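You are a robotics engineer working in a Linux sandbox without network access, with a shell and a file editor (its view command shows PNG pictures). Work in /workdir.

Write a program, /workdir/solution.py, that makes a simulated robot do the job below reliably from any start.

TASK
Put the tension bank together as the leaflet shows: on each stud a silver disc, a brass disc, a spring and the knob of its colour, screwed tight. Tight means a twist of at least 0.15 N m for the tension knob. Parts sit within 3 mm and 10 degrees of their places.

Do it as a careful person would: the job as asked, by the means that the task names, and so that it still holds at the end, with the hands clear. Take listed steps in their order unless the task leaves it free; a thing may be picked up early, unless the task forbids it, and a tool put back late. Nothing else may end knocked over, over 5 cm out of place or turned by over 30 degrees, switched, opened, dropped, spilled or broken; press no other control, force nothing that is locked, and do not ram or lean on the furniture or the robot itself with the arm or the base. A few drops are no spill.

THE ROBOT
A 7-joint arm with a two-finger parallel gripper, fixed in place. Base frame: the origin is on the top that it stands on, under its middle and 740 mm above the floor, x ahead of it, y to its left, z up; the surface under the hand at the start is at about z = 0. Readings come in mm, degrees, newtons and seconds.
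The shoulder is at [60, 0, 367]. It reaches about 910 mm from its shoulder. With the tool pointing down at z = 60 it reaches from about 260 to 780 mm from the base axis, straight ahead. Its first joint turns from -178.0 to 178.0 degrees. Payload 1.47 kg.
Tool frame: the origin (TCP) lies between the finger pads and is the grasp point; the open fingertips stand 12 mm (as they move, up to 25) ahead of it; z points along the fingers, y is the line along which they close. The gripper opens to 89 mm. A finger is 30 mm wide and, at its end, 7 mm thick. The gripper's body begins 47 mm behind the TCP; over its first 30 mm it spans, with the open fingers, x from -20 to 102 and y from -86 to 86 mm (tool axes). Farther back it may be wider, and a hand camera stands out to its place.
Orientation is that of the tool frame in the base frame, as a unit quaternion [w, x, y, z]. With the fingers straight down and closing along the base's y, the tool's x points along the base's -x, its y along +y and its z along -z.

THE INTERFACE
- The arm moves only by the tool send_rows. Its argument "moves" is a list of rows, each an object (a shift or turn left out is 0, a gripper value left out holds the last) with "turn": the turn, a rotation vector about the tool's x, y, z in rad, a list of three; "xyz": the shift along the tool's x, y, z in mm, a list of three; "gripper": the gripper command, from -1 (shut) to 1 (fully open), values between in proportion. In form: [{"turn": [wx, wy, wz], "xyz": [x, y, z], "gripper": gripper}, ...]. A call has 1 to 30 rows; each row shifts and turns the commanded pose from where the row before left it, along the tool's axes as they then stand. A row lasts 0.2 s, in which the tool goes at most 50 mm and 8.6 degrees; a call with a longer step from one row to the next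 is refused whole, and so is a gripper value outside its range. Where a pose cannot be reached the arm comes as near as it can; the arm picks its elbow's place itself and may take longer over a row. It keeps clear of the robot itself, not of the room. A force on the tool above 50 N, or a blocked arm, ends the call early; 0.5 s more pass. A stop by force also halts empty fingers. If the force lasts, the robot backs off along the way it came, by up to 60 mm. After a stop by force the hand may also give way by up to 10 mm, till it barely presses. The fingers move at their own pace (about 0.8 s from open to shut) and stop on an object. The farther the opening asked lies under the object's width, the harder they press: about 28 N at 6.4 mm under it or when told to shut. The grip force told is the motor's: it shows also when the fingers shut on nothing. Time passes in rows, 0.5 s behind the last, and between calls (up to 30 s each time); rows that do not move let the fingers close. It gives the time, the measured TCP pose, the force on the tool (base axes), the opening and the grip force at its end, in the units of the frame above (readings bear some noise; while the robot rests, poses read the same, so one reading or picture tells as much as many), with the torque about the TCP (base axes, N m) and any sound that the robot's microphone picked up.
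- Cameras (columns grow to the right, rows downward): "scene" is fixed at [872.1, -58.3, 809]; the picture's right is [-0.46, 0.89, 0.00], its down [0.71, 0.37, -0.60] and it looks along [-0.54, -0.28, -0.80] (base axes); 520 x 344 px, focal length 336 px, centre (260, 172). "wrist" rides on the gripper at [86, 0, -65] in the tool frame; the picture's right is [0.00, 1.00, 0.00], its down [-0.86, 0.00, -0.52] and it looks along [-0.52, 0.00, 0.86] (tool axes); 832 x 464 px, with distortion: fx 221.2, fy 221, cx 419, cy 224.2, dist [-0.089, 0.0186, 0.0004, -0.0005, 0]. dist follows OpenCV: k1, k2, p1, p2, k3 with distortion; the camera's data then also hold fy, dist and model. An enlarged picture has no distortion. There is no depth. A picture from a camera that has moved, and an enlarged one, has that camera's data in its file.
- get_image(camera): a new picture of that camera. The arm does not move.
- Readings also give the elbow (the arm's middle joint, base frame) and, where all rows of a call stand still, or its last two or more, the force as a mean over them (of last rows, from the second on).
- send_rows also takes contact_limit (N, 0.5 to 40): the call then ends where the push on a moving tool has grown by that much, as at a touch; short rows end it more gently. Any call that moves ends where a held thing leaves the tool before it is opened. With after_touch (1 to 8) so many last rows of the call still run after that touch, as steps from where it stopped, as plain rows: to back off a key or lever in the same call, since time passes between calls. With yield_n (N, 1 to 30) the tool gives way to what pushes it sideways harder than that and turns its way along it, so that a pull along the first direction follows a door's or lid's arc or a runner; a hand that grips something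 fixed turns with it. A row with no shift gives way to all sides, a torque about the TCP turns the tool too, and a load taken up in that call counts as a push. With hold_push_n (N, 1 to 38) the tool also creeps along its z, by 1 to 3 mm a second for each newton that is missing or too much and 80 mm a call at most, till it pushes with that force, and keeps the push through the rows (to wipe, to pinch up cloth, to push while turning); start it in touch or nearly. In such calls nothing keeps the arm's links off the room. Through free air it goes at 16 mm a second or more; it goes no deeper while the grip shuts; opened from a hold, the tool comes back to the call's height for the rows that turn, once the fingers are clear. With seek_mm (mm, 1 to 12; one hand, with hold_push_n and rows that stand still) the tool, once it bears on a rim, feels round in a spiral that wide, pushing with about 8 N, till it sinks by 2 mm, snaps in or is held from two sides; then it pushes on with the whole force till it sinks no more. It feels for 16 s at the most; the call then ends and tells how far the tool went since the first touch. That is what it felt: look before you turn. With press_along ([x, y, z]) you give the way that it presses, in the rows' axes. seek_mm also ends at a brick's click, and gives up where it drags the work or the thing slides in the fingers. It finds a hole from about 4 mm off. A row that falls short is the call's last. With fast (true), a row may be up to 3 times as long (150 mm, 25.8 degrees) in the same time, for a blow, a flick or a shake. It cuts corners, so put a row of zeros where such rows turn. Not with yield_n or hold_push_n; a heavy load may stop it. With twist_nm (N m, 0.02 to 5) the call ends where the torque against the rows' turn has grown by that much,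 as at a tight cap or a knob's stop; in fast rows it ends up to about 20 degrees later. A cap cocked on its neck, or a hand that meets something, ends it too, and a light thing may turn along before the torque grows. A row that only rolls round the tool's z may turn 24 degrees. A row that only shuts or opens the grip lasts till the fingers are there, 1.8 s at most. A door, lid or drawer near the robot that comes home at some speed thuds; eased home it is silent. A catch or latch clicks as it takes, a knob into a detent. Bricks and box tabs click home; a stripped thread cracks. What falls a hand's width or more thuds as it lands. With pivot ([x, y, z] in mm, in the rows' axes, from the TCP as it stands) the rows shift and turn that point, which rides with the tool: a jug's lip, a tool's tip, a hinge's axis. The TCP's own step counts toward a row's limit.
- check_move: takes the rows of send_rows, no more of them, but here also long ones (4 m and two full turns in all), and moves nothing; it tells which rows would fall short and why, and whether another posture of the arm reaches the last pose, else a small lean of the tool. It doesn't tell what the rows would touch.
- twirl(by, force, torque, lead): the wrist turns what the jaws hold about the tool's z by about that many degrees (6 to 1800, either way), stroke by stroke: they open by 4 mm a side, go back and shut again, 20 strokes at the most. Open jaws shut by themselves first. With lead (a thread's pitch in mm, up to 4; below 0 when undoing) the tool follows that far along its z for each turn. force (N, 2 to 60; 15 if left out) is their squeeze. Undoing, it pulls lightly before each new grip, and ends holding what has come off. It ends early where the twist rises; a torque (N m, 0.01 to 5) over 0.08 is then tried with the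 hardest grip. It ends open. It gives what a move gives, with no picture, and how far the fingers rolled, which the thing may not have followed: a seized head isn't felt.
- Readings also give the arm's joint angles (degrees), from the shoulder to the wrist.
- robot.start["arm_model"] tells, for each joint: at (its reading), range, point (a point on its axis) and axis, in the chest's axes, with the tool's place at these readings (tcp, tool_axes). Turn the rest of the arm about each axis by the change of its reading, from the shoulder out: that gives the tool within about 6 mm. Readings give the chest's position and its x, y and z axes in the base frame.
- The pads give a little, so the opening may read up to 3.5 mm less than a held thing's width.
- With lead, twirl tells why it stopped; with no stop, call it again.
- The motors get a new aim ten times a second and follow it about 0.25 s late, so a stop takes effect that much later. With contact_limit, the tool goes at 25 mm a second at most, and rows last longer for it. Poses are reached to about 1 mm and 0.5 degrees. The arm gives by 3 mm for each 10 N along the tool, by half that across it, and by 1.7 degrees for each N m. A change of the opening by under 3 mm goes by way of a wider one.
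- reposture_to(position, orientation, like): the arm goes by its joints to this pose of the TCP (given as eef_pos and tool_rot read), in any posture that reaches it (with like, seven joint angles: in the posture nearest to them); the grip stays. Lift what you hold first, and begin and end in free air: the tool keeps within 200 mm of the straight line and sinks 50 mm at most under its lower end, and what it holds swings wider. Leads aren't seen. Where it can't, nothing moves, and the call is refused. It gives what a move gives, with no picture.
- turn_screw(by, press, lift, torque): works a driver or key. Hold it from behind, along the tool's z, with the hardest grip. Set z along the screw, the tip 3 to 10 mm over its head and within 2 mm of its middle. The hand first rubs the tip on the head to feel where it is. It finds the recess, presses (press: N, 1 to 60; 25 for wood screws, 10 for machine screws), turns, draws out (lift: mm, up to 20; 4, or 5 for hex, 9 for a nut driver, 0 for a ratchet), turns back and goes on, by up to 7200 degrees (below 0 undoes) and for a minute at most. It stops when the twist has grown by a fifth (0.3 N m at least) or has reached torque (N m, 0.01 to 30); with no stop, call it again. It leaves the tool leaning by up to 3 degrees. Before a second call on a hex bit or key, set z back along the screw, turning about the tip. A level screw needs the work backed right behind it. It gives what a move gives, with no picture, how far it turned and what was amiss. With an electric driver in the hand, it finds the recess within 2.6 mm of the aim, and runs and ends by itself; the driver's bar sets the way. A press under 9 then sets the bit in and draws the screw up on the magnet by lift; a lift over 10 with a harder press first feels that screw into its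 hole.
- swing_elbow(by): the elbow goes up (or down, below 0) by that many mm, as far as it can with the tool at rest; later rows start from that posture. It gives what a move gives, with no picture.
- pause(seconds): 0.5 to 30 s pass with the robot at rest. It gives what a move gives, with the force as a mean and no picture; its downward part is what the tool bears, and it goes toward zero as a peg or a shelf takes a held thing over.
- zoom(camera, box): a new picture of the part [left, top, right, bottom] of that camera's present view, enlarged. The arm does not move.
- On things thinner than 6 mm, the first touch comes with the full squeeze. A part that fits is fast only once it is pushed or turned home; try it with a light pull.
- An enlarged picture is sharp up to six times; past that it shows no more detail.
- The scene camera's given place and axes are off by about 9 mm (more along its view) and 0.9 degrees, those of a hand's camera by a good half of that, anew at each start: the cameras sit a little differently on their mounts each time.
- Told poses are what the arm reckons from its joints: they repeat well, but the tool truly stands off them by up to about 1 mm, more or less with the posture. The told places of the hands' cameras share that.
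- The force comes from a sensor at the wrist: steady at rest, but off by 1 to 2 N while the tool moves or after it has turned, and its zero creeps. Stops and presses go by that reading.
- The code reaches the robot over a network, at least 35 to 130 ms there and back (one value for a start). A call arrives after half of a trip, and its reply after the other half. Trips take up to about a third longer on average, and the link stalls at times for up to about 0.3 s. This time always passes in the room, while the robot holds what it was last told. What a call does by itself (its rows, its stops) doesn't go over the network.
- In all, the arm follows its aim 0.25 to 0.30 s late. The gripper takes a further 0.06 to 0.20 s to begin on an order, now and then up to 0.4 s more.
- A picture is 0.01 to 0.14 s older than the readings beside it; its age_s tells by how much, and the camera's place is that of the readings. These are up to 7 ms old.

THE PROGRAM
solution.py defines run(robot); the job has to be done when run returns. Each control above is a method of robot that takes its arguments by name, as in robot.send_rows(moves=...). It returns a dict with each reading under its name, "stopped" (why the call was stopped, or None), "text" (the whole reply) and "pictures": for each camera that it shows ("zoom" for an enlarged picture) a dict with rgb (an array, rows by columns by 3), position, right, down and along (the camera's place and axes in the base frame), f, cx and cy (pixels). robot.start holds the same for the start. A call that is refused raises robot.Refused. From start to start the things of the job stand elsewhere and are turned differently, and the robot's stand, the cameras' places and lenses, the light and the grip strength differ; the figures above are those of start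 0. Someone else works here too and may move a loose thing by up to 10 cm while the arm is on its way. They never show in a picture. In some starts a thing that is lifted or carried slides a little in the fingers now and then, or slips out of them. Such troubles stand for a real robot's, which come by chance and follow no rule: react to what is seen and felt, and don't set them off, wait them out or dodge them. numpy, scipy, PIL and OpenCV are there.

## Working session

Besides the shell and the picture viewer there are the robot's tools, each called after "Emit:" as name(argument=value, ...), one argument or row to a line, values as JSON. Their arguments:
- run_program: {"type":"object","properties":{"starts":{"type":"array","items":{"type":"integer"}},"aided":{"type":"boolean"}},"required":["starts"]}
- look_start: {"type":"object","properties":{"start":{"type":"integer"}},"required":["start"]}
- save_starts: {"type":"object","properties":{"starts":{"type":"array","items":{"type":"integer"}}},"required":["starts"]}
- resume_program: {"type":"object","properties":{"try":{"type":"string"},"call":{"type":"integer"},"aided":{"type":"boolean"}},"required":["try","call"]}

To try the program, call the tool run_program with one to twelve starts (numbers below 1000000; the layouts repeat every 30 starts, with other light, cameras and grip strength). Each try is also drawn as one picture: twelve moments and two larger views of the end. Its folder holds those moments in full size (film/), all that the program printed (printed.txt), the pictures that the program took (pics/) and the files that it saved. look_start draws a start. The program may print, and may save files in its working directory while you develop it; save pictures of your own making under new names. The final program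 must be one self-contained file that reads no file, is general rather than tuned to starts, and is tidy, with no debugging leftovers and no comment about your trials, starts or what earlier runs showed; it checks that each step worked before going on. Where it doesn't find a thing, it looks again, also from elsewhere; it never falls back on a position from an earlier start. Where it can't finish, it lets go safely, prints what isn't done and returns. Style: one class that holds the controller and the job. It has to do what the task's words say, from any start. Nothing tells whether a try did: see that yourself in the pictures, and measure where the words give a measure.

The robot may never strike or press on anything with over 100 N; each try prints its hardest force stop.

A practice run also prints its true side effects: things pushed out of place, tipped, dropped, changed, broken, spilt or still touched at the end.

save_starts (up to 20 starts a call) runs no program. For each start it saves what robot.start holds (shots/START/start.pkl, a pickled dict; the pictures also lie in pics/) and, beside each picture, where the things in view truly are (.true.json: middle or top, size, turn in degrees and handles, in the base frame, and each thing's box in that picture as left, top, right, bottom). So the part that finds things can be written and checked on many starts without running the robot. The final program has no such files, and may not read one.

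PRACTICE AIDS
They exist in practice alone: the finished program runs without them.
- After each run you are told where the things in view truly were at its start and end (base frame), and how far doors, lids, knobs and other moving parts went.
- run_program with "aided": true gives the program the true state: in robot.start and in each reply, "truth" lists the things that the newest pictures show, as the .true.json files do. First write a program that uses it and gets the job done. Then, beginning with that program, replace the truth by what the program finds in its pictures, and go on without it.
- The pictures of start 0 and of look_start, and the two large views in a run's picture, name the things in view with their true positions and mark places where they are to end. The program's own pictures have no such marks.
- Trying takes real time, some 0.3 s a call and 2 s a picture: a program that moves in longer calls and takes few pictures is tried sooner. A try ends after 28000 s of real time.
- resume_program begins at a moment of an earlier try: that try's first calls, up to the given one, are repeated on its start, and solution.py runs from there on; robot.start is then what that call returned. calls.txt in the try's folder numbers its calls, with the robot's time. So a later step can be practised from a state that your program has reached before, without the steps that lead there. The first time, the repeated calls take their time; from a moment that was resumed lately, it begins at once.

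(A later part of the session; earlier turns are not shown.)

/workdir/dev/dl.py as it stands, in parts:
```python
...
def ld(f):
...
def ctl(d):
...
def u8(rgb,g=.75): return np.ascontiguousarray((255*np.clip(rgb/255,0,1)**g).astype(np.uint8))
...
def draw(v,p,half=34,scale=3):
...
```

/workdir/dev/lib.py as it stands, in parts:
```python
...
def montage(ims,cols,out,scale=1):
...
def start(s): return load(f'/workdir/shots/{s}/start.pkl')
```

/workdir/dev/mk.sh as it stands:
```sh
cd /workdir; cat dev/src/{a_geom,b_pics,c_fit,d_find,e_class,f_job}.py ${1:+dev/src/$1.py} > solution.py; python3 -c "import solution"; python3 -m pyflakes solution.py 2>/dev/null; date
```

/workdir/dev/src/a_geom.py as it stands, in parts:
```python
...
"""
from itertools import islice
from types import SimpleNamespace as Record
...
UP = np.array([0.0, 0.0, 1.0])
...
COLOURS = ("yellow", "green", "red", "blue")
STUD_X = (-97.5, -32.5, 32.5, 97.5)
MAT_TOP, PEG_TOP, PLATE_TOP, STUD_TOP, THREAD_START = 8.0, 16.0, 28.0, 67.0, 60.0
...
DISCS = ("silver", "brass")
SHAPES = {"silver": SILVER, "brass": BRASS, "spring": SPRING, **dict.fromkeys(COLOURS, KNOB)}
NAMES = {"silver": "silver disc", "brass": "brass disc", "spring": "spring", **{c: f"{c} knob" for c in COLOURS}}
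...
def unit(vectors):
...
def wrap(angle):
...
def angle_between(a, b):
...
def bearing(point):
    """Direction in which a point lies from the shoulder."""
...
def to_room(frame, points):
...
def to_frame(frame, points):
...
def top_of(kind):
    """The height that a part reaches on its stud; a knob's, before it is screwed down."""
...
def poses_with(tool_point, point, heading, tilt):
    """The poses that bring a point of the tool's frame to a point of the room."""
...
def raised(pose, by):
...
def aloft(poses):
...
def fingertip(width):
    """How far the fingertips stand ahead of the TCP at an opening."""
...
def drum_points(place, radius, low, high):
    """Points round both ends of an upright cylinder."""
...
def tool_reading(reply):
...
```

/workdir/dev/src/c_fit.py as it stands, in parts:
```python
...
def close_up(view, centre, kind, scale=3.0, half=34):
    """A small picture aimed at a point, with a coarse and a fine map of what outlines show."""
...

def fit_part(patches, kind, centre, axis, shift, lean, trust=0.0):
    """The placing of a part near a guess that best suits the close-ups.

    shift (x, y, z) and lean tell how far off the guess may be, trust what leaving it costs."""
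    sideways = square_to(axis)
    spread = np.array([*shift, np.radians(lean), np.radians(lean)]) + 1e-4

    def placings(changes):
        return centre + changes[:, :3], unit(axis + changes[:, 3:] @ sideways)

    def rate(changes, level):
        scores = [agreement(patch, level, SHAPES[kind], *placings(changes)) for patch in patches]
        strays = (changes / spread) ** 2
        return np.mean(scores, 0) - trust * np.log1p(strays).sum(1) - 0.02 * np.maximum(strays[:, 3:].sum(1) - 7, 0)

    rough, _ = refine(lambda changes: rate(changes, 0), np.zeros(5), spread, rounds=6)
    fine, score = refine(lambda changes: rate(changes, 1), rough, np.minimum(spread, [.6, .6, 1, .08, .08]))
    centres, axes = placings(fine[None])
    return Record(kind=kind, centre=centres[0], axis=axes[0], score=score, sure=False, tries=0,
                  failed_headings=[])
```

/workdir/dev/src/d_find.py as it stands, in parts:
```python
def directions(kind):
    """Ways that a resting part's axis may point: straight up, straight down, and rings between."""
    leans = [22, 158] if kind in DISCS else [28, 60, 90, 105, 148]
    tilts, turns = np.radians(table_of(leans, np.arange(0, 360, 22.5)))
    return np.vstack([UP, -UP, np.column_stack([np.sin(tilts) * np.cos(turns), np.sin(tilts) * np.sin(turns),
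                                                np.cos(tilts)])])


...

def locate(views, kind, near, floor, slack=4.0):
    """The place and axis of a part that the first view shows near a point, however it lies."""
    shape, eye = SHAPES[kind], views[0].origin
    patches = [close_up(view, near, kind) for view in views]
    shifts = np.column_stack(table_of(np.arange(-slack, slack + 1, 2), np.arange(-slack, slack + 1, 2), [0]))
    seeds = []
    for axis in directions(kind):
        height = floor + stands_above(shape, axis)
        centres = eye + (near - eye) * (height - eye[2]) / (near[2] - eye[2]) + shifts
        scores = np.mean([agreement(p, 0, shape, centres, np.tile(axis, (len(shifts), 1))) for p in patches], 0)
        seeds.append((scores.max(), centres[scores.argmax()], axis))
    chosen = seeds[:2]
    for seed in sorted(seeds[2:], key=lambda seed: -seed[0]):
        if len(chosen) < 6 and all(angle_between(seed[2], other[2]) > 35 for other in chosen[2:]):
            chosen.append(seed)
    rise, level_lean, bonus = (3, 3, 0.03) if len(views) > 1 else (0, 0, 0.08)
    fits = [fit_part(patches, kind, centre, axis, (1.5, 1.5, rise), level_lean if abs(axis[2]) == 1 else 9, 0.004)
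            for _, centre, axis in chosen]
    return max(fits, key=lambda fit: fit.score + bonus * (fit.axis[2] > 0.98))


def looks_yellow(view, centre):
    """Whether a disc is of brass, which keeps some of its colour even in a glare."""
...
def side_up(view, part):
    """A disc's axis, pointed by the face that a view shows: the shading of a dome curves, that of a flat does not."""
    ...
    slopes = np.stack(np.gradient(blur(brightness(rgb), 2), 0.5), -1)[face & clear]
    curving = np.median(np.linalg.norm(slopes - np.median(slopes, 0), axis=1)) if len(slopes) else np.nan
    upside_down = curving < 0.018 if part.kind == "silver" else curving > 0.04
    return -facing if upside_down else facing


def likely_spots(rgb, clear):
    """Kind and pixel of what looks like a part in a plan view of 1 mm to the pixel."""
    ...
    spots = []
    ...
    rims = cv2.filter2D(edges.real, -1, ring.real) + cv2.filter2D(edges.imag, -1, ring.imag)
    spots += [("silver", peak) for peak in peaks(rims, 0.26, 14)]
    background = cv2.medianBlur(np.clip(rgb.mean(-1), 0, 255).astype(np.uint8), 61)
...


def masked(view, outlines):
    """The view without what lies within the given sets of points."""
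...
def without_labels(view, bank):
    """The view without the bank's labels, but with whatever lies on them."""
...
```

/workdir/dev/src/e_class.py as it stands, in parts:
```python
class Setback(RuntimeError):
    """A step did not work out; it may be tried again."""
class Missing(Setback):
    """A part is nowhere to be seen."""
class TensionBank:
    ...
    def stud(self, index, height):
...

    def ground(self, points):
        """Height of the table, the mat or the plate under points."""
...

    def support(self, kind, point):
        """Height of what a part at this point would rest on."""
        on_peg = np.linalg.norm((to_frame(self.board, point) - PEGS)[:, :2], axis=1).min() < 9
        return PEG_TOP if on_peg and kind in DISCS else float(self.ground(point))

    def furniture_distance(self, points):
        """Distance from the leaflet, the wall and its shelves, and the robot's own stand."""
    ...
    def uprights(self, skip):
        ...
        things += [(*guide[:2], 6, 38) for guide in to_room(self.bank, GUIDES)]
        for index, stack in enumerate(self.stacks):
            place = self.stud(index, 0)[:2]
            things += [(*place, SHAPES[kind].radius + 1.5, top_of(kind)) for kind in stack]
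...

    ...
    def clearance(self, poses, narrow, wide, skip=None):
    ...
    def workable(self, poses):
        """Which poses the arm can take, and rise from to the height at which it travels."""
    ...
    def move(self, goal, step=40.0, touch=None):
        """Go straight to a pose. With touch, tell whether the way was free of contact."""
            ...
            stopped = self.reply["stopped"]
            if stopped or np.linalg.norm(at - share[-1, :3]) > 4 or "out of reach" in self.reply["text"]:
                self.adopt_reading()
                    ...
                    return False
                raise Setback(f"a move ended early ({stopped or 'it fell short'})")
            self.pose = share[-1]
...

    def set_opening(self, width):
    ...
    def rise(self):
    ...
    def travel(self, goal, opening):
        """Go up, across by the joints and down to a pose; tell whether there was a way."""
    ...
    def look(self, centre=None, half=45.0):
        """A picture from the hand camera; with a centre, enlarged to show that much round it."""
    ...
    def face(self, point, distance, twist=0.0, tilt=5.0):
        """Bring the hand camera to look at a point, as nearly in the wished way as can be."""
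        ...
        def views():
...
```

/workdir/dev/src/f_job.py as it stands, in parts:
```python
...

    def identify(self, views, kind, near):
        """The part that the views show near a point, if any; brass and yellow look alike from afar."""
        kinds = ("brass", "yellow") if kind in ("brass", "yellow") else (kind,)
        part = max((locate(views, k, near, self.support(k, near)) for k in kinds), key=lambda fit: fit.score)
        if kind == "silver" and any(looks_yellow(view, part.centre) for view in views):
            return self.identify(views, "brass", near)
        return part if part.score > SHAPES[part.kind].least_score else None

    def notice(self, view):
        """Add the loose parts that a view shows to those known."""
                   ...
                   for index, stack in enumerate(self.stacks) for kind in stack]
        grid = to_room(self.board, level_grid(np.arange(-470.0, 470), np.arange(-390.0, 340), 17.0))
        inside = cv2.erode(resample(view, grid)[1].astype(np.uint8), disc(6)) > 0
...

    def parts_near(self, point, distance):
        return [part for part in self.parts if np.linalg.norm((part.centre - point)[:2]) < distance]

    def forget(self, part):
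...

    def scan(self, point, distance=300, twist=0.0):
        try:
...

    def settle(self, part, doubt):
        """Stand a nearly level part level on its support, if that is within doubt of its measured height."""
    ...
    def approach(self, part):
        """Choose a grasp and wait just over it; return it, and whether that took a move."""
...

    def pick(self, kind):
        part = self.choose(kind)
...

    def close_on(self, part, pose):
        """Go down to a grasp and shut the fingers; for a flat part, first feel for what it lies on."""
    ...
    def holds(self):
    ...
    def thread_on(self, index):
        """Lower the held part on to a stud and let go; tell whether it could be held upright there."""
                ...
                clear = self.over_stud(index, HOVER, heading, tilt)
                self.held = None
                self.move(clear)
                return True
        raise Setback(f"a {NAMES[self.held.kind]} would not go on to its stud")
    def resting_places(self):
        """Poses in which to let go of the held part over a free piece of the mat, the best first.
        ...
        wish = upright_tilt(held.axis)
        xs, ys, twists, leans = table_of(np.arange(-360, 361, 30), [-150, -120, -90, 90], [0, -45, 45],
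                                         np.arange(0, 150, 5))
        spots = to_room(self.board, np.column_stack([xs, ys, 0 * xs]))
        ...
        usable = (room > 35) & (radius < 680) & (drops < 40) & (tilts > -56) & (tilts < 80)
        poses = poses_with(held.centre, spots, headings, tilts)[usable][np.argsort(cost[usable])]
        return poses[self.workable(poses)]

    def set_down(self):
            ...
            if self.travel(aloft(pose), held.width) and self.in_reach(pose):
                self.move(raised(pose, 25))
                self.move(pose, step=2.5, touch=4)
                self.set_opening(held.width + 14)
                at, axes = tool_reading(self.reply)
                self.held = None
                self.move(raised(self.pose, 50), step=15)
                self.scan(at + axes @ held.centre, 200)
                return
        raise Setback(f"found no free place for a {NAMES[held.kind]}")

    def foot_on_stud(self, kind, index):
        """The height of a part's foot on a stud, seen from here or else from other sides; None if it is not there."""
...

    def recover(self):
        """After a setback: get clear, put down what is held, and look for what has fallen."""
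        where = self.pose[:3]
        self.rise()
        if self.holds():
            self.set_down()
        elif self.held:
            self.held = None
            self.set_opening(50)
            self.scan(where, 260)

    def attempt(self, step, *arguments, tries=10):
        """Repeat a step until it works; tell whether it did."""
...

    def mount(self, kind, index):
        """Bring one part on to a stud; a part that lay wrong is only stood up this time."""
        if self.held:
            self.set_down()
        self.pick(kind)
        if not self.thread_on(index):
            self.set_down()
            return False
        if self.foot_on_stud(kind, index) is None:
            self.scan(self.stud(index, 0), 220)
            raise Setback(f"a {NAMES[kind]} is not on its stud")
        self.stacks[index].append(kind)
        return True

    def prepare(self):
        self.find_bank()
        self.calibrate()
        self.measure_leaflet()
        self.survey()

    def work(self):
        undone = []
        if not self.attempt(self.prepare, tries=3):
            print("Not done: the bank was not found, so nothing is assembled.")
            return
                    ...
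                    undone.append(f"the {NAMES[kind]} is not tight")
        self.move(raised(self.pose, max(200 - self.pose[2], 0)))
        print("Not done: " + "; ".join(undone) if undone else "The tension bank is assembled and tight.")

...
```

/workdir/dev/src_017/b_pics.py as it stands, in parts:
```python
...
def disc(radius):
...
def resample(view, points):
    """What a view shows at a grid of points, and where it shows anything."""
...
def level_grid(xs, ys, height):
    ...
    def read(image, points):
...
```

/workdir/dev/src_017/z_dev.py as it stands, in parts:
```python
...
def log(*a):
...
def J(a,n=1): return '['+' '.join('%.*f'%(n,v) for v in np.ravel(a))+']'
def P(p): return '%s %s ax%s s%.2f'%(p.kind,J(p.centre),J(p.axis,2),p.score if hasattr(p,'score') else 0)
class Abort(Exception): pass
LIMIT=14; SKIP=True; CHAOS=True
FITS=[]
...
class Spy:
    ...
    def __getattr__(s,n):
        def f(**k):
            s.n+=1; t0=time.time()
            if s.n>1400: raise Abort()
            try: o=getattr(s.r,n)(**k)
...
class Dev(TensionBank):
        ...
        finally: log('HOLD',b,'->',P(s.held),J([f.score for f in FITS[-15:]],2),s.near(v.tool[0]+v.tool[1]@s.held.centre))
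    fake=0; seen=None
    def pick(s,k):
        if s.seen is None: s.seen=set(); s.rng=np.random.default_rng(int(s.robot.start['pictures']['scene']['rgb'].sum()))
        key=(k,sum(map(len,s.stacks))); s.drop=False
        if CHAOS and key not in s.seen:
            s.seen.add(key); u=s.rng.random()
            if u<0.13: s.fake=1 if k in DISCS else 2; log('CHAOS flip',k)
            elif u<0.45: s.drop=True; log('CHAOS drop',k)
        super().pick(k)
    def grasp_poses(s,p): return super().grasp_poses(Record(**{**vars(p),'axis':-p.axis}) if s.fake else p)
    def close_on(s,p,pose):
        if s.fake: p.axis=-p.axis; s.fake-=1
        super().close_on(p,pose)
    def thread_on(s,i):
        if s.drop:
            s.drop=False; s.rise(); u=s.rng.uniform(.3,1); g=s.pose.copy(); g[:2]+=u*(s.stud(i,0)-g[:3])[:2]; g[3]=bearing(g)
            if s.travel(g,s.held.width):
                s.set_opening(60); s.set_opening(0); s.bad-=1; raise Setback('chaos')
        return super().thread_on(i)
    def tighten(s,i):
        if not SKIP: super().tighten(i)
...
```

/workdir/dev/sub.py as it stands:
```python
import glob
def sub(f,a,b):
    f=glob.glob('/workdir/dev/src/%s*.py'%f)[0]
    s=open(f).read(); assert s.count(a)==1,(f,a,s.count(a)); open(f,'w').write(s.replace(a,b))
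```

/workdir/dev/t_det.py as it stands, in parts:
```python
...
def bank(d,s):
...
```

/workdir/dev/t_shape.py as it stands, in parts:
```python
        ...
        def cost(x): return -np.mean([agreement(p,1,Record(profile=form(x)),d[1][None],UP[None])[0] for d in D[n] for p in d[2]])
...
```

```bash
cd /workdir && export OMP_NUM_THREADS=1 OPENBLAS_NUM_THREADS=1 && python3 - <<'E'
exec(open('/workdir/dev/sub.py').read())
s=open('dev/src/f_job.py').read()
a=s.index("        grid = to_room(self.board, level_grid(np.arange(-470.0, 470)"); b=s.index("    def parts_near(")
s=s[:a]+'''        bare = masked(without_labels(view, self.bank), stacked)
        for grid in (to_room(self.bank, level_grid(np.arange(-160.0, 160), np.arange(-70.0, 70), PLATE_TOP + 6)),
                     to_room(self.board, level_grid(np.arange(-470.0, 470), np.arange(-390.0, 340), PEG_TOP + 1))):
            inside = cv2.erode(resample(view, grid)[1].astype(np.uint8), disc(6)) > 0
            inside &= (self.ground(grid) == PLATE_TOP) | (grid[..., 2] < PLATE_TOP)
            for kind, pixel in likely_spots(*resample(bare, grid)):
                point = grid[pixel]
                sight = np.linspace(point, view.origin, 40)[:-2]
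                if (inside[pixel] and unit(view.origin - point)[2] > 0.62 and not self.parts_near(point, 17)
                        and self.furniture_distance(sight).min() > 4):
                    part = self.identify([bare], kind, point)
                    if part and not self.parts_near(part.centre, 15):
                        self.parts.append(part)

'''+s[b:]
s=s.replace('''            inside &= (self.ground(grid) == PLATE_TOP) | (grid[..., 2] < PLATE_TOP)
''','').replace('''                if (inside[pixel] and unit(view.origin - point)[2] > 0.62 and not self.parts_near(point, 17)
                        and self.furniture_distance(sight).min() > 4):''','''                if (inside[pixel] and point[2] - self.ground(point) < 20 and not self.parts_near(point, 17)
                        and unit(view.origin - point)[2] > 0.62 and self.furniture_distance(sight).min() > 4):''')
open('dev/src/f_job.py','w').write(s)
E
(python3 dev/t_notice.py 'runs/01[567]*' 0 > dev/o0.txt 2>&1 & python3 dev/t_notice.py 'runs/01[567]*' 1 > dev/o1.txt 2>&1; wait); cat dev/o0.txt dev/o1.txt | cut -c1-130 | sort | head -90
```

```text
MISSED 017_start19/v041.pkl scan lower tension disc [-52.   9.  31.] 180 206
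MISSED 017_start19/v066.pkl scan lower tension disc [-52.  10.  31.] 180 257
MISSED 017_start19/v090.pkl scan upper tension disc [75.  9. 31.] 180 317
MISSED 017_start7/v029.pkl scan lower tension disc [-115.   12.   34.] 12 236
MISSED 017_start7/v035.pkl scan lower tension disc [-115.   12.   34.] 12 208
MISSED 017_start7/v058.pkl scan lower tension disc [-115.   12.   34.] 12 196
PHANTOM 017_start19/v073.pkl scan yellow [82.  2. 41.] [ 0.42 -0.46 -0.79] 0.48
PHANTOM 017_start19/v090.pkl scan yellow [84. -2. 43.] [-0.74 -0.67 -0.03] 0.49
views 136
views 146
```

```bash
cd /workdir && export OMP_NUM_THREADS=1 OPENBLAS_NUM_THREADS=1 && python3 - <<'E'
exec(open('dev/dl.py').read())
ims=[]
for s,n,c in ((7,29,(-115,12,34)),(7,35,(-115,12,34)),(7,58,(-115,12,34)),(19,73,(75,9,31)),(19,86,(75,9,31)),(19,90,(75,9,31))):
    d=ld('runs/017_start%d/v%03d.pkl'%(s,n)); C=ctl(d); view=d.view
    stacked = [drum_points(C.stud(index, 0), SHAPES[kind].radius + 2, SHAPES[kind].seat, top_of(kind) + 1) for index, stack in enumerate(C.stacks) for kind in stack]
    bare = masked(without_labels(view, C.bank), stacked)
    grid=to_room(C.bank, level_grid(np.arange(-160.0, 160), np.arange(-70.0, 70), PLATE_TOP + 6))
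    rgb,clear=resample(bare,grid); im=u8(rgb); im[~clear]//=2
    print(s,n,[(k,to_frame(C.bank,grid[p])[:2].round()) for k,p in likely_spots(rgb,clear)])
    k='silver' if s==7 else 'brass'
    p=locate([bare],k,to_room(C.bank,c),28); print('  ',to_frame(C.bank,p.centre),p.axis,p.score)
    ims.append(np.hstack([cv2.resize(im,None,fx=2,fy=2),cv2.resize(draw(view,p),(280,280))]))
montage(ims,2,'dev/m.png',.9)
E
```

```text
7 29 [('red', array([-34., -70.])), ('spring', array([-37., -70.])), ('spring', array([159.,  25.]))]
   [-114.59   12.18   30.5 ] [-0. -0.  1.] 0.5767794631652864
7 35 [('red', array([-41., -70.])), ('spring', array([-46., -70.]))]
   [-113.63   12.04   30.5 ] [ 0. -0.  1.] 0.5246633329480053
7 58 [('yellow', array([110.,  48.])), ('yellow', array([159.,  19.])), ('red', array([-34., -70.])), ('silver', array([159.,  18.])), ('spring', array([-35., -70.])), ('spring', array([84., 48.]))]
   [-115.96   12.2    30.5 ] [0. 0. 1.] 0.4232148379954869
19 73 [('yellow', array([76.,  4.])), ('yellow', array([-160.,   69.])), ('silver', array([78.,  6.]))]
   [76.14  8.34 30.4 ] [-0.  0.  1.] 0.421402625623765
19 86 [('yellow', array([75.,  6.])), ('yellow', array([-160.,   69.])), ('yellow', array([-18., -70.])), ('silver', array([75.,  6.])), ('silver', array([-52.,   8.])), ('spring', array([-44., -70.])), ('spring', array([-160.,   67.]))]
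   [76.54  4.93 34.46] [-0.06  0.08  1.  ] 0.5607803939790713
19 90 [('yellow', array([74.,  5.])), ('yellow', array([-160.,   69.])), ('yellow', array([-160.,    5.])), ('yellow', array([-16., -70.])), ('silver', array([77.,  7.])), ('silver', array([-52.,   9.])), ('spring', array([-39., -70.]))]
   [75.82  8.26 30.4 ] [ 0. -0.  1.] 0.46016252653650563
```

View /workdir/dev/m.png

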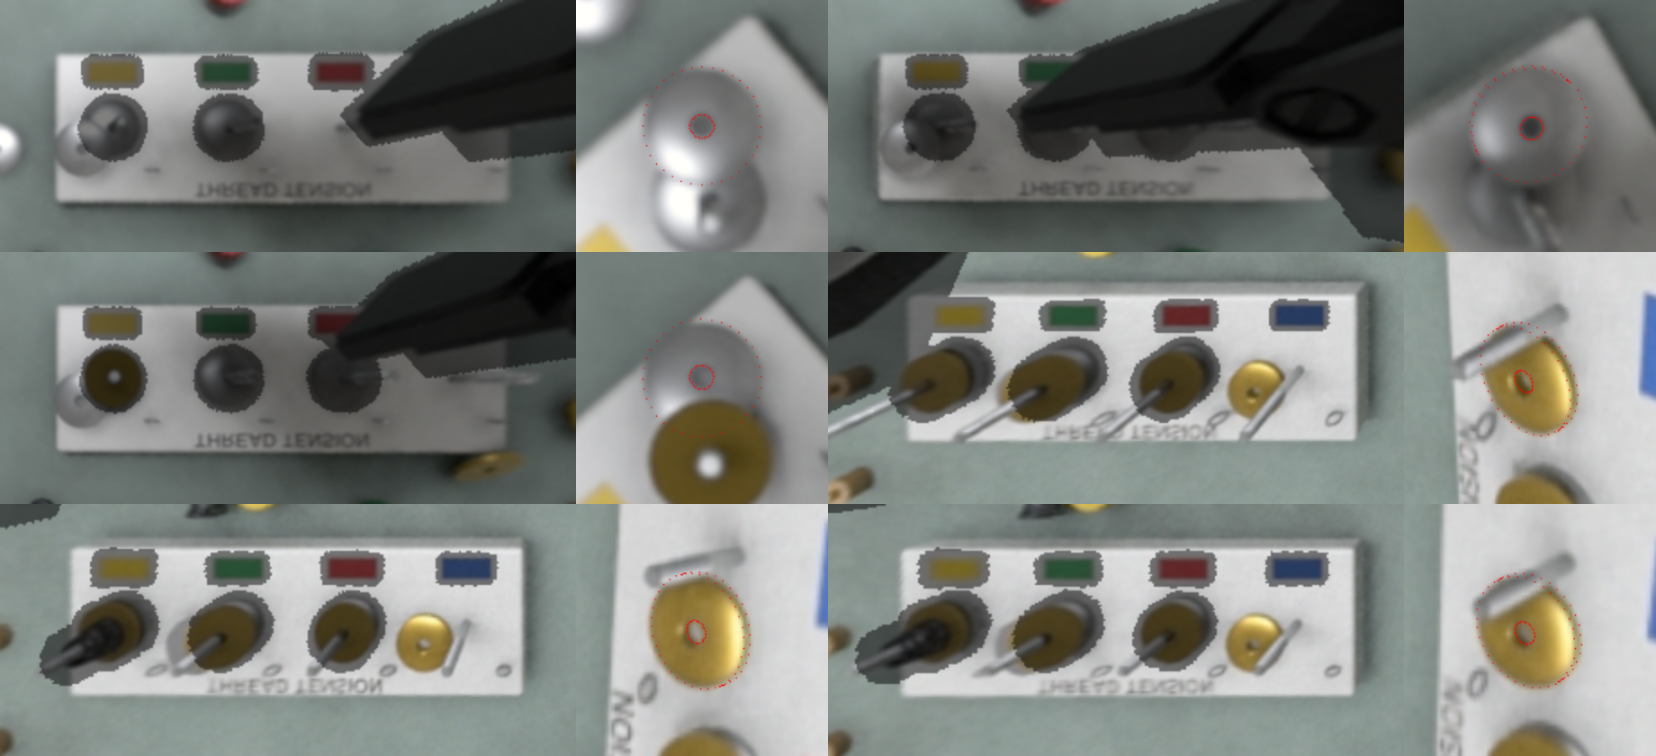

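```bash
cd /workdir && export OMP_NUM_THREADS=1 OPENBLAS_NUM_THREADS=1 && python3 - <<'E'
exec(open('/workdir/dev/sub.py').read())
sub('d_find','''    spots += [("silver", peak)''','''    rims /= np.maximum(cv2.filter2D(clear.astype(np.float32), -1, np.abs(ring)), 0.55)
    spots += [("silver", peak)''')
sub('d_find','''    curving = np.median(np.linalg.norm(slopes - np.median(slopes, 0), axis=1)) if len(slopes) else np.nan
    upside_down = curving < 0.018 if part.kind == "silver" else curving > 0.04
    return -facing if upside_down else facing
''','''    if len(slopes) < 100:
        return part.axis
    curving = np.median(np.linalg.norm(slopes - np.median(slopes, 0), axis=1))
    upside_down = curving < 0.018 if part.kind == "silver" else curving > 0.04
    return -facing if upside_down else facing
''')
sub('e_class','''        """Height of what a part at this point would rest on."""
''','''        """Height of what a part at this point would rest on."""
        for index, stack in enumerate(self.stacks):
            if np.linalg.norm((point - self.stud(index, 0))[:2]) < 6:
                return max(self.stack_top(index), THREAD_START if kind in COLOURS else 0)
''')
sub('e_class','''        for index, stack in enumerate(self.stacks):
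            if np.linalg.norm((point''','''        for index in range(len(STUD_X)):
            if np.linalg.norm((point''')
sub('e_class','''    def ground(self''','''    def stack_top(self, index):
        return max(map(top_of, self.stacks[index]), default=PLATE_TOP)

    def ground(self''')
s=open('dev/src/f_job.py').read()
a=s.index("    def scan(self"); b=s.index("    def settle(")
s=s[:a]+'''    def loose(self, kind):
        """The known loose parts of a kind, and those that may turn out to be so from nearer by."""
        twin = {"brass": "yellow", "yellow": "brass"}.get(kind)
        return [part for part in self.parts if part.kind == kind or (part.kind == twin and not part.sure)]

    def scan(self, point, distance=300, twist=0.0, half=None):
        """Look for loose parts round a point; with half, in an enlarged picture."""
        point = point * [1, 1, 0] + self.ground(point) * UP
        try:
            self.face(point, distance, twist, tilt=10)
        except Setback:
            return
        self.notice(self.look() if half is None else self.look(point, half))

    def survey(self):
        for x, y in ((-260, 110), (0, 20), (260, 110), (250, -190), (0, -190), (-250, -190)):
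            self.scan(to_room(self.board, [x, y, 0]))

    def feel_stack(self, kind, index):
        """Feel whether one more part has fallen on to a stud; if so, it counts as loose."""
        gap, half = 11.0, SHAPES[kind].half
        place = self.stud(index, self.stack_top(index) + 2.5)
        pose = np.r_[place + fingertip(gap) * UP, bearing(place), 0]
        self.set_opening(gap)
        if self.travel(aloft(pose), gap) and not self.move(pose, step=4, touch=4):
            centre = self.stud(index, self.support(kind, place) + half)
            if self.pose[2] - fingertip(gap) < centre[2] + half + 4:
                self.parts.append(new_part(kind, centre, UP, 1.0))
        self.rise()
        self.set_opening(50)

    def search(self, kind, where):
        """Look for one more part of a kind: round a point, on the bank, then all over the table."""
        studs = sorted(range(len(STUD_X)), key=lambda index: np.linalg.norm(self.stud(index, 0) - where))
        places = [to_room(self.board, [x, y, 0]) for y in (0, -200, 180) for x in (0, -180, 180, 340, -340)]
        places.sort(key=lambda place: np.linalg.norm(place - where))
        steps = [partial(self.scan, where, 260)]
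        steps += [partial(self.scan, self.stud(index, 0), 190, half=75) for index in studs]
        steps += [partial(self.feel_stack, kind, index) for index in studs]
        steps += [partial(self.scan, place, 220, 40 * (k % 3 - 1)) for k, place in enumerate(places)]
        known = len(self.loose(kind))
        for step in steps:
            step()
            if len(self.loose(kind)) > known:
                return

    def choose(self, kind):
        """The best loose part of a kind. One that lies on the bank is in the way, so it comes first."""
        if not self.loose(kind):
            self.search(kind, self.bank.origin)
        if not self.loose(kind):
            raise Missing(f"found no loose {NAMES[kind]}")
        return max(self.loose(kind), key=lambda part: part.score - 0.1 * part.tries + 0.1 * part.axis[2]
                   + (part.kind == kind) * 0.5 + (self.ground(part.centre) == PLATE_TOP))

    def examine(self, part):
        """Look at a part from above, else aslant, and bring what is known of it up to date; return that view."""
        for twist, tilt in ((0, 5), (40, -20)):
            self.face(part.centre, 175, twist, tilt)
            view = self.look(part.centre, 60)
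            seen = self.identify([view], part.kind, part.centre)
            if seen:
                part.kind, part.centre, part.axis, part.sure = seen.kind, seen.centre, seen.axis, True
                self.notice(view)
                self.settle(part, 12.0)
                return view
        self.forget(part)
        self.notice(view)
        self.scan(part.centre, 260)
        raise Setback(f"a {NAMES[part.kind]} is not where it was")

'''+s[b:]
a=s.index("    def pick(self"); b=s.index("    def close_on(")
s=s[:a]+'''    def pick(self, part, kind):
        """Take up a part, if it proves to be of the kind wanted."""
        part.tries += 1
        from_above = self.examine(part)
        if part.kind != kind:
            raise Setback(f"what looked like a {NAMES[kind]} is a {NAMES[part.kind]}")
        if kind in DISCS:
            part.axis = side_up(from_above, part)
        pose, moved = self.approach(part)
        for _ in range(4):
            view = self.look(part.centre, 40)
            seen = locate([view, from_above], kind, part.centre, self.support(kind, part.centre), slack=6,
                          toward=part.axis if kind in DISCS else None)
            if seen.score < SHAPES[kind].least_score - 0.05:
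                raise Setback(f"a {NAMES[kind]} has moved")
            part.centre, part.axis = seen.centre, seen.axis
            if self.settle(part, 5.0):
                seen = fit_part([close_up(view, part.centre, kind)], kind, part.centre, part.axis, (1.5, 1.5, 0), 0)
                part.centre = seen.centre
            pose, moved = self.approach(part)
            if not moved:
                break
        self.close_on(part, pose)

'''+s[b:]
open('dev/src/f_job.py','w').write(s)
sub('d_find','''def locate(views, kind, near, floor, slack=4.0):
    """The place and axis of a part that the first view shows near a point, however it lies."""''','''def locate(views, kind, near, floor, slack=4.0, toward=None):
    """The place and axis of a part that the first view shows near a point, however it lies.
    With toward, its axis is known to point to that side."""''') if 0 else None
E
grep -n "def locate" -A22 dev/src/*.py | head -30
```

```text
dev/src/d_find.py:16:def locate(views, kind, near, floor, slack=4.0):
dev/src/d_find.py-17-    """The place and axis of a part that the first view shows near a point, however it lies."""
dev/src/d_find.py-18-    shape, eye = SHAPES[kind], views[0].origin
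dev/src/d_find.py-19-    patches = [close_up(view, near, kind) for view in views]
dev/src/d_find.py-20-    shifts = np.column_stack(table_of(np.arange(-slack, slack + 1, 2), np.arange(-slack, slack + 1, 2), [0]))
dev/src/d_find.py-21-    seeds = []
dev/src/d_find.py-22-    for axis in directions(kind):
dev/src/d_find.py-23-        height = floor + stands_above(shape, axis)
dev/src/d_find.py-24-        centres = eye + (near - eye) * (height - eye[2]) / (near[2] - eye[2]) + shifts
dev/src/d_find.py-25-        scores = np.mean([agreement(p, 0, shape, centres, np.tile(axis, (len(shifts), 1))) for p in patches], 0)
dev/src/d_find.py-26-        seeds.append((scores.max(), centres[scores.argmax()], axis))
dev/src/d_find.py-27-    chosen = seeds[:2]
dev/src/d_find.py-28-    for seed in sorted(seeds[2:], key=lambda seed: -seed[0]):
dev/src/d_find.py-29-        if len(chosen) < 6 and all(angle_between(seed[2], other[2]) > 35 for other in chosen[2:]):
dev/src/d_find.py-30-            chosen.append(seed)
dev/src/d_find.py-31-    rise, level_lean, bonus = (3, 3, 0.03) if len(views) > 1 else (0, 0, 0.08)
dev/src/d_find.py-32-    fits = [fit_part(patches, kind, centre, axis, (1.5, 1.5, rise), level_lean if abs(axis[2]) == 1 else 9, 0.004)
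dev/src/d_find.py-33-            for _, centre, axis in chosen]
dev/src/d_find.py-34-    return max(fits, key=lambda fit: fit.score + bonus * (fit.axis[2] > 0.98))
dev/src/d_find.py-35-
dev/src/d_find.py-36-
dev/src/d_find.py-37-def looks_yellow(view, centre):
dev/src/d_find.py-38-    """Whether a disc is of brass, which keeps some of its colour even in a glare."""
```

```bash
cd /workdir && export OMP_NUM_THREADS=1 OPENBLAS_NUM_THREADS=1 && python3 - <<'E'
exec(open('/workdir/dev/sub.py').read())
sub('a_geom','from itertools import islice','from functools import partial\nfrom itertools import islice')
sub('d_find','''def locate(views, kind, near, floor, slack=4.0):
    """The place and axis of a part that the first view shows near a point, however it lies."""''','''def locate(views, kind, near, floor, slack=4.0, toward=None):
    """The place and axis of a part that the first view shows near a point, however it lies;
    with toward, its axis is known to point to that side."""''')
sub('d_find','''    for axis in directions(kind):
''','''    for axis in directions(kind):
        if toward is not None and axis @ toward < 0.1:
            continue
''')
sub('d_find','''    chosen = seeds[:2]
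    for seed in sorted(seeds[2:], key=lambda seed: -seed[0]):
        if len(chosen) < 6 and all(angle_between(seed[2], other[2]) > 35 for other in chosen[2:]):
            chosen.append(seed)
''','''    level, aslant = [], []
    for _, centre, axis in sorted(seeds, key=lambda seed: -seed[0]):
        if abs(axis[2]) == 1:
            level.append((centre, axis))
        elif len(aslant) < 4 and all(angle_between(axis, other) > 35 for _, other in aslant):
            aslant.append((centre, axis))
''')
sub('d_find','''            for _, centre, axis in chosen]
    return max(fits, key=lambda fit: fit.score + bonus * (fit.axis[2] > 0.98))''','''            for centre, axis in level + aslant]
    return max(fits, key=lambda fit: fit.score + bonus * (abs(fit.axis[2]) > 0.98) * (0.7 + 0.3 * fit.axis[2]))''')
sub('d_find','leans = [22, 158] if','leans = [22, 55, 125, 158] if')
sub('c_fit','''    return Record(kind=kind, centre=centres[0], axis=axes[0], score=score, sure=False, tries=0,
                  failed_headings=[])''','''    return new_part(kind, centres[0], axes[0], score)''')
sub('c_fit','''def fit_part(''','''def new_part(kind, centre, axis, score):
    return Record(kind=kind, centre=centre, axis=axis, score=score, sure=False, tries=0, failed_headings=[])


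def fit_part(''')
sub('f_job','''[-150, -120, -90, 90], [0, -45, 45],
                                         np.arange(0, 150, 5))''','''[-150, -120, -90, 90], [0, -45, 45, -80, 80],
                                         np.arange(0, 150, 5))''')
sub('f_job','''        poses = poses_with(held.centre, spots, headings, tilts)[usable][np.argsort(cost[usable])]
        return poses[self.workable(poses)]
''','''        for place in self.spoilt_places:
            cost += 15 * (np.linalg.norm((spots - place)[:, :2], axis=1) < 70)
        poses = poses_with(held.centre, spots, headings, tilts)[usable][np.argsort(cost[usable])]
        for first in range(0, len(poses), 300):
            share = poses[first:first + 300]
            yield from share[self.workable(share)]
''')
sub('f_job','''                self.move(raised(pose, 25))
                self.move(pose, step=2.5, touch=4)
                self.set_opening(held.width + 14)
                at, axes = tool_reading(self.reply)
                self.held = None
                self.move(raised(self.pose, 50), step=15)
                self.scan(at + axes @ held.centre, 200)
                return
''','''                self.spoilt_places.append(pose[:3])
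                self.move(raised(pose, 25))
                self.move(pose, step=2.5, touch=4)
                self.spoilt_places.pop()
                self.set_opening(held.width + 14)
                at, axes = tool_reading(self.reply)
                self.held = None
                self.move(raised(self.pose, 50), step=15)
                self.search(held.kind, at + axes @ held.centre)
                return
''')
sub('e_class','''        self.held = None
''','''        self.held = None
        self.spoilt_places = []
''')
sub('e_class','''            if stopped or np.linalg.norm(at - share[-1, :3]) > 4 or "out of reach" in self.reply["text"]:''','''            hindered = any(words in self.reply["text"] for words in ("out of reach", "leant on"))
            if stopped or hindered or np.linalg.norm(at - share[-1, :3]) > 4:''')
sub('e_class','''(stopped or 'it fell short')''' if 0 else '''{stopped or 'it fell short'}''','''{stopped or 'it was hindered'}''')
s=open('dev/src/f_job.py').read()
a=s.index("    def recover(self"); b=s.index("    def attempt(")
s=s[:a]+'''    def recover(self):
        """After a setback: get clear, put down what is held, and look for what has fallen."""
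        where = self.pose[:3]
        self.rise()
        if self.holds():
            self.set_down()
        elif self.held:
            fallen, self.held = self.held.kind, None
            self.set_opening(50)
            self.search(fallen, where)

'''+s[b:]
a=s.index("    def mount(self"); b=s.index("    def prepare(")
s=s[:a]+'''    def mount(self, kind, index):
        """Bring one part on to a stud. Tell False where this only got as far as to make room round
        the part, or to stand it up."""
        if self.held:
            self.recover()
        part = self.choose(kind)
        crowd = [other for other in self.parts_near(part.centre, 55) if other is not part]
        if crowd and part.tries % 3 == 2:
            part.tries += 1
            other = min(crowd, key=lambda other: np.linalg.norm(other.centre - part.centre) + 10 * other.tries)
            self.pick(other, other.kind)
            self.set_down()
            return False
        self.pick(part, kind)
        if not self.thread_on(index):
            self.set_down()
            return False
        if self.foot_on_stud(kind, index) is None:
            self.search(kind, self.stud(index, 0))
            raise Setback(f"a {NAMES[kind]} is not on its stud")
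        self.stacks[index].append(kind)
        return True

'''+s[b:]
s=s.replace("tries=10)","tries=14)")
open('dev/src/f_job.py','w').write(s)
E
(python3 dev/t_notice.py 'runs/01[567]*' 0 > dev/o0.txt 2>&1 & python3 dev/t_notice.py 'runs/01[567]*' 1 > dev/o1.txt 2>&1; wait); cat dev/o0.txt dev/o1.txt | cut -c1-130 | sort | head -60
```

```text
MISSED 017_start19/v090.pkl scan upper tension disc [75.  9. 31.] 180 317
PHANTOM 015_start1/v013.pkl scan silver [118. -48.  43.] [0.64 0.62 0.45] 0.85
PHANTOM 015_start12/v072.pkl examine silver [-42. -44.  21.] [-0.94 -0.   -0.34] 0.62
PHANTOM 016_start10/v010.pkl scan silver [-119.   46.   43.] [-0.69  0.69  0.23] 0.62
PHANTOM 016_start10/v012.pkl scan silver [ 384. -129.   23.] [-0.64  0.48  0.6 ] 0.46
PHANTOM 016_start10/v015.pkl scan silver [-118.  -48.   43.] [ 0.64 -0.62  0.45] 0.84
PHANTOM 016_start14/v081.pkl examine silver [111. -45.  43.] [0.69 0.69 0.23] 0.60
PHANTOM 016_start18/v014.pkl scan silver [ 99. -49.  43.] [ 0.63 -0.63  0.45] 0.83
PHANTOM 016_start19/v013.pkl scan silver [115. -48.  43.] [0.   0.89 0.45] 0.82
PHANTOM 016_start19/v048.pkl examine silver [110. -47.  43.] [0.   0.95 0.32] 0.65
PHANTOM 016_start2/v014.pkl scan silver [-102.  -49.   43.] [0.63 0.63 0.46] 0.79
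PHANTOM 016_start2/v014.pkl scan silver [104. -49.  43.] [0.63 0.62 0.46] 0.81
PHANTOM 016_start2/v071.pkl scan silver [115. -44.  43.] [0.7  0.65 0.3 ] 0.59
PHANTOM 016_start2/v071.pkl scan silver [135. -23.  21.] [ 0.68 -0.68 -0.28] 0.55
PHANTOM 016_start2/v090.pkl scan silver [-87.  21.  43.] [0.38 0.86 0.33] 0.51
PHANTOM 016_start22/v013.pkl scan silver [117. -48.  43.] [0.63 0.63 0.45] 0.85
PHANTOM 016_start26/v014.pkl scan silver [100. -49.  43.] [0.89 0.   0.45] 0.81
PHANTOM 016_start26/v015.pkl scan silver [-119.  -49.   43.] [0.89 0.   0.45] 0.81
PHANTOM 016_start5/v013.pkl scan silver [117. -50.  43.] [-0.    0.9   0.45] 0.82
PHANTOM 017_start11/v060.pkl scan silver [-88.  28.  36.] [0.04 0.51 0.86] 0.46
PHANTOM 017_start11/v075.pkl scan silver [118. -46.  43.] [0.03 0.96 0.29] 0.63
PHANTOM 017_start11/v075.pkl scan yellow [32.  6. 41.] [ 0.31 -0.61 -0.73] 0.66
PHANTOM 017_start15/v022.pkl scan silver [112. -50.  43.] [0.01 0.96 0.29] 0.63
PHANTOM 017_start15/v026.pkl scan silver [110. -46.  43.] [-0.    0.94  0.35] 0.79
PHANTOM 017_start19/v046.pkl scan silver [-104.  -48.   36.] [-0.01  0.79  0.61] 0.61
PHANTOM 017_start19/v073.pkl scan yellow [82.  2. 41.] [ 0.42 -0.46 -0.79] 0.48
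PHANTOM 017_start19/v086.pkl scan silver [194.  68.  23.] [-0.17  0.76  0.63] 0.42
PHANTOM 017_start19/v090.pkl scan yellow [84. -2. 43.] [-0.74 -0.67 -0.03] 0.49
PHANTOM 017_start19/v092.pkl scan silver [-115.  -27.   36.] [-0.53 -0.05  0.84] 0.51
PHANTOM 017_start3/v012.pkl scan silver [-109.   27.   41.] [ 0.62 -0.   -0.79] 0.56
PHANTOM 017_start3/v038.pkl scan silver [113. -47.  43.] [0.01 0.93 0.37] 0.77
PHANTOM 017_start3/v094.pkl scan silver [114. -46.  43.] [0.   0.93 0.37] 0.76
PHANTOM 017_start3/v102.pkl scan silver [-119.   23.   34.] [ 0.7  -0.01 -0.71] 0.57
PHANTOM 017_start7/v035.pkl scan silver [-116.  -37.   41.] [-0.02 -0.97 -0.24] 0.68
PHANTOM 017_start7/v045.pkl scan silver [-121.   36.   43.] [-0.33  0.69  0.65] 0.70
PHANTOM 017_start7/v051.pkl scan silver [-116.  -21.   36.] [ 0.58 -0.05  0.81] 0.44
views 136
views 146
```

```bash
cd /workdir && export OMP_NUM_THREADS=1 OPENBLAS_NUM_THREADS=1 && python3 - <<'E'
exec(open('/workdir/dev/sub.py').read())
sub('d_find','''        if abs(axis[2]) == 1:
            level.append((centre, axis))
        elif len(aslant) < 4 and all(''','''        if abs(axis[2]) == 1:
            level.append((centre, axis))
        elif len(aslant) < 4 and not edge_on(axis, 0.7) and all(''')
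sub('d_find','''    level, aslant = [], []
''','''
    def edge_on(axis, limit):
        return kind in DISCS and abs(axis[2]) < 0.85 and abs(axis @ unit(views[-1].origin - near)) < limit

    level, aslant = [], []
''')
sub('d_find','''    return max(fits, key=lambda fit: fit.score + bonus''','''    return max(fits, key=lambda fit: fit.score - edge_on(fit.axis, 0.5) + bonus''')
E
sed -n 8,50p dev/src/d_find.py
(python3 dev/t_notice.py 'runs/01[567]*' 0 > dev/o0.txt 2>&1 & python3 dev/t_notice.py 'runs/01[567]*' 1 > dev/o1.txt 2>&1; wait); cat dev/o0.txt dev/o1.txt | cut -c1-130 | sort | head -40
```

```text
def stands_above(shape, axes):
    """How high a part's middle is over its lowest point."""
    radii, heights = np.array(shape.profile, float).T
    upness = axes[..., 2:]
    return np.max(radii * np.sqrt(np.maximum(1 - upness ** 2, 0)) - heights * upness, -1)


def locate(views, kind, near, floor, slack=4.0, toward=None):
    """The place and axis of a part that the first view shows near a point, however it lies;
    with toward, its axis is known to point to that side."""
    shape, eye = SHAPES[kind], views[0].origin
    patches = [close_up(view, near, kind) for view in views]
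    shifts = np.column_stack(table_of(np.arange(-slack, slack + 1, 2), np.arange(-slack, slack + 1, 2), [0]))
    seeds = []
    for axis in directions(kind):
        if toward is not None and axis @ toward < 0.1:
            continue
        height = floor + stands_above(shape, axis)
        centres = eye + (near - eye) * (height - eye[2]) / (near[2] - eye[2]) + shifts
        scores = np.mean([agreement(p, 0, shape, centres, np.tile(axis, (len(shifts), 1))) for p in patches], 0)
        seeds.append((scores.max(), centres[scores.argmax()], axis))

    def edge_on(axis, limit):
        return kind in DISCS and abs(axis[2]) < 0.85 and abs(axis @ unit(views[-1].origin - near)) < limit

    level, aslant = [], []
    for _, centre, axis in sorted(seeds, key=lambda seed: -seed[0]):
        if abs(axis[2]) == 1:
            level.append((centre, axis))
        elif len(aslant) < 4 and not edge_on(axis, 0.7) and all(angle_between(axis, other) > 35 for _, other in aslant):
            aslant.append((centre, axis))
    rise, level_lean, bonus = (3, 3, 0.03) if len(views) > 1 else (0, 0, 0.08)
    fits = [fit_part(patches, kind, centre, axis, (1.5, 1.5, rise), level_lean if abs(axis[2]) == 1 else 9, 0.004)
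            for centre, axis in level + aslant]
    return max(fits, key=lambda fit: fit.score - edge_on(fit.axis, 0.5) + bonus * (abs(fit.axis[2]) > 0.98) * (0.7 + 0.3 * fit.axis[2]))


def looks_yellow(view, centre):
    """Whether a disc is of brass, which keeps some of its colour even in a glare."""
    tints = tint(close_up(view, centre, "silver", scale=1.0, half=9).rgb)
    return np.median((tints * np.exp(-1j * np.radians(HUES["brass"]))).real) > 0.09

MISSED 017_start19/v090.pkl scan upper tension disc [75.  9. 31.] 180 317
PHANTOM 015_start12/v088.pkl scan silver [46. 12. 43.] [ 0.64 -0.62  0.46] 0.41
PHANTOM 017_start11/v060.pkl scan silver [-88.  28.  36.] [0.04 0.51 0.86] 0.46
PHANTOM 017_start11/v075.pkl scan yellow [32.  6. 41.] [ 0.31 -0.61 -0.73] 0.66
PHANTOM 017_start19/v073.pkl scan yellow [82.  2. 41.] [ 0.42 -0.46 -0.79] 0.48
PHANTOM 017_start19/v090.pkl scan yellow [84. -2. 43.] [-0.74 -0.67 -0.03] 0.49
PHANTOM 017_start7/v058.pkl scan yellow [113.  51.  23.] [ 0.11  0.93 -0.36] 0.46
views 136
views 146
```

```bash
cd /workdir && export OMP_NUM_THREADS=1 OPENBLAS_NUM_THREADS=1 && python3 - <<'E'
exec(open('/workdir/dev/sub.py').read())
sub('d_find','''        elif len(aslant) < 4 and not edge_on(axis, 0.7) and all(angle_between(axis, other) > 35 for _, other in aslant):
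''','''        elif len(aslant) < 4 and not edge_on(axis, 0.7) and all(angle_between(axis, a) > 35 for _, a in aslant):
''')
sub('d_find','''    return max(fits, key=lambda fit: fit.score - edge_on(fit.axis, 0.5) + bonus * (abs(fit.axis[2]) > 0.98) * (0.7 + 0.3 * fit.axis[2]))''',
'''    return max(fits, key=lambda fit: fit.score - edge_on(fit.axis, 0.5)
               + bonus * (abs(fit.axis[2]) > 0.98) * (0.7 + 0.3 * fit.axis[2]))''')
sub('f_job','''        part = max((locate(views, k, near, self.support(k, near)) for k in kinds), key=lambda fit: fit.score)
        if kind == "silver" and any(looks_yellow(view, part.centre) for view in views):
            return self.identify(views, "brass", near)
        return part if part.score > SHAPES[part.kind].least_score else None
''','''        part = max((locate([view], k, near, self.support(k, near)) for k in kinds),
                   key=lambda fit: fit.score - self.all_mounted(fit.kind))
        if kind == "silver" and looks_yellow(view, part.centre):
            return self.identify(view, "brass", near)
        least = SHAPES[part.kind].least_score + (0.08 if kind == "silver" and abs(part.axis[2]) < 0.95 else 0)
        return part if part.score > least and not self.all_mounted(part.kind) else None

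    def all_mounted(self, kind):
        return sum(kind in stack for stack in self.stacks) == (1 if kind in COLOURS else len(STUD_X))
''')
sub('f_job','''    def identify(self, views, kind, near):
        """The part that the views show near a point''','''    def identify(self, view, kind, near):
        """The part that a view shows near a point''')
sub('f_job','self.identify([bare], kind, point)','self.identify(bare, kind, point)')
sub('f_job','self.identify([view], part.kind, part.centre)','self.identify(view, part.kind, part.centre)')
sub('f_job','''        self.scan(part.centre, 260)
        raise Setback''','''        self.scan(part.centre, 260)
        for again in self.parts_near(part.centre, 15):
            again.tries = part.tries + 6
        raise Setback''')
sub('f_job','''    def work(self):
        undone = []
''','''    def withdraw(self):
        """Put down anything still held, and draw the hand clear."""
        if self.holds():
            self.rise()
            self.set_down()
        self.move(raised(self.pose, max(170 - self.pose[2], 0)))

    def work(self):
        undone = []
''')
sub('f_job','''        self.move(raised(self.pose, max(200 - self.pose[2], 0)))
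''','''        self.attempt(self.withdraw, tries=3)
''')
s=open('dev/src/z_dev.py').read()
a=s.index("    fake=0; seen=None"); b=s.index("    def tighten(")
s=s[:a]+'''    seen=None
    def search(s,k,w): log('SEARCH',k,J(w,0)); n=s.n; super().search(k,w); log('FOUND',s.n-n,' ; '.join(P(p) for p in s.loose(k)))
    def feel_stack(s,k,i): n=len(s.parts); super().feel_stack(k,i); log('FEEL',k,i,len(s.parts)-n)
    def thread_on(s,i):
        if s.seen is None: s.seen=set(); s.rng=np.random.default_rng(int(s.robot.start['pictures']['scene']['rgb'].sum()))
        key=sum(map(len,s.stacks)); r=s.rng
        if CHAOS and key not in s.seen:
            s.seen.add(key); u=r.random()
            if u<CHAOS:
                s.rise(); g=s.pose.copy(); g[:2]+=r.uniform(.5,1.05)*(s.stud(i,0)-g[:3])[:2]+r.normal(0,12,2); g[3]=bearing(g); g[4]=np.clip(g[4]+r.uniform(-40,40),-30,45)
                if s.travel(g,s.held.width):
                    log('CHAOS drop',s.held.kind); s.set_opening(60); s.set_opening(0); s.bad-=1; raise Setback('chaos')
            elif u<CHAOS*1.2:
                h=s.held; j=(i+int(r.integers(1,4)))%4
                if not(s.stacks[j] and s.stacks[j][-1] in COLOURS) and super().thread_on(j):
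                    log('CHAOS stud',h.kind,j); s.held=h; s.set_opening(0); s.bad-=1; raise Setback('chaos')
        return super().thread_on(i)
'''+s[b:]
s=s.replace("LIMIT=14; SKIP=True; CHAOS=True","LIMIT=16; SKIP=True; CHAOS=0.25\n_print=print\ndef print(*a,**k):\n    if k or not str(a[0]).startswith('Setback'): _print(*a,**k)")
s=s.replace("s.n>1400","s.n>1800")
open('dev/src/z_dev.py','w').write(s)
E
cat > dev/sm.py <<'E'
import sys,re,glob
for f in sorted(glob.glob('/workdir/runs/%s/log.txt'%sys.argv[1])):
    out=[]
    for l in open(f):
        l=l.strip().replace('<run_path>.','').replace('solution.','').replace('Setback: ','')
        w=l.split()
        if not w: continue
        if w[0]=='MOUNT': m=w[1][:2]+w[2]; out.append(m) if not out or out[-1]!=m else None
        elif w[0]=='CHAOS': out.append('<%s>'%' '.join(w[1:2]+w[3:]))
        elif w[0]=='SETBACK' and 'chaos' not in l: out.append('{%s}'%l[8:70].replace('a move ended early (stopped','(').replace(' disc',''))
        elif w[0]=='SETDOWN': out.append('down')
        elif w[0]=='FOUND' and int(w[1])>1: out.append('search%s'%w[1])
        elif w[0]=='FEEL' and w[3]=='1': out.append('felt%s'%w[2])
        elif w[0]=='TWIST': out.append('T'+w[1])
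        elif w[0]=='HOLE' and (int(w[2])>6 or w[3]=='None'): out.append('hole%s%s'%(w[2],'!' if w[3]=='None' else ''))
        elif 'leant on' in l: out.append('LEANT')
    print(f.split('/')[-2][4:],' '.join(out)[:int(sys.argv[2]) if len(sys.argv)>2 else 900])
E
bash dev/mk.sh z_dev; python3 - <<'E'
exec(open('dev/dl.py').read())
d=ld('runs/017_start19/v037.pkl'); C=ctl(d); p=C.identify(d.view,'silver',d.centre); print(p.centre,p.axis,p.score,side_up(d.view,p))
d=ld('runs/017_start19/v033.pkl'); C=ctl(d); p=C.identify(d.view,'silver',d.centre); print(p.centre,p.axis,p.score,side_up(d.view,p))
C.held=Record(kind='silver',width=31.5,centre=np.array([9.,0,19]),axis=np.array([.57,0,.82])); t=time.time()
for q in islice((q for q in C.resting_places() if C.clearance(q,31.5,45.5)>=0),4): print(q,wrap(q[3]-bearing(q)))
print(time.time()-t)
E
```

```text
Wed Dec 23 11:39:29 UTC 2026
[341.63 344.35  36.31] [ 0.07 -0.13  0.99] 0.40047898008416033 [-0.07  0.13 -0.99]
[199.46 354.64  18.5 ] [-0.  0.  1.] 0.8064419479361957 [-0.  0.  1.]
[608.11 166.03  46.89  98.89  75.2 ] 82.03681592251945
[609.04 196.2   46.89 101.67  75.2 ] 82.00066802722984
[578.47 166.03  46.89  99.9   75.2 ] 82.14273528583226
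[609.93 226.42  46.89 104.34  75.2 ] 81.96139342040237
0.1655290126800537
```

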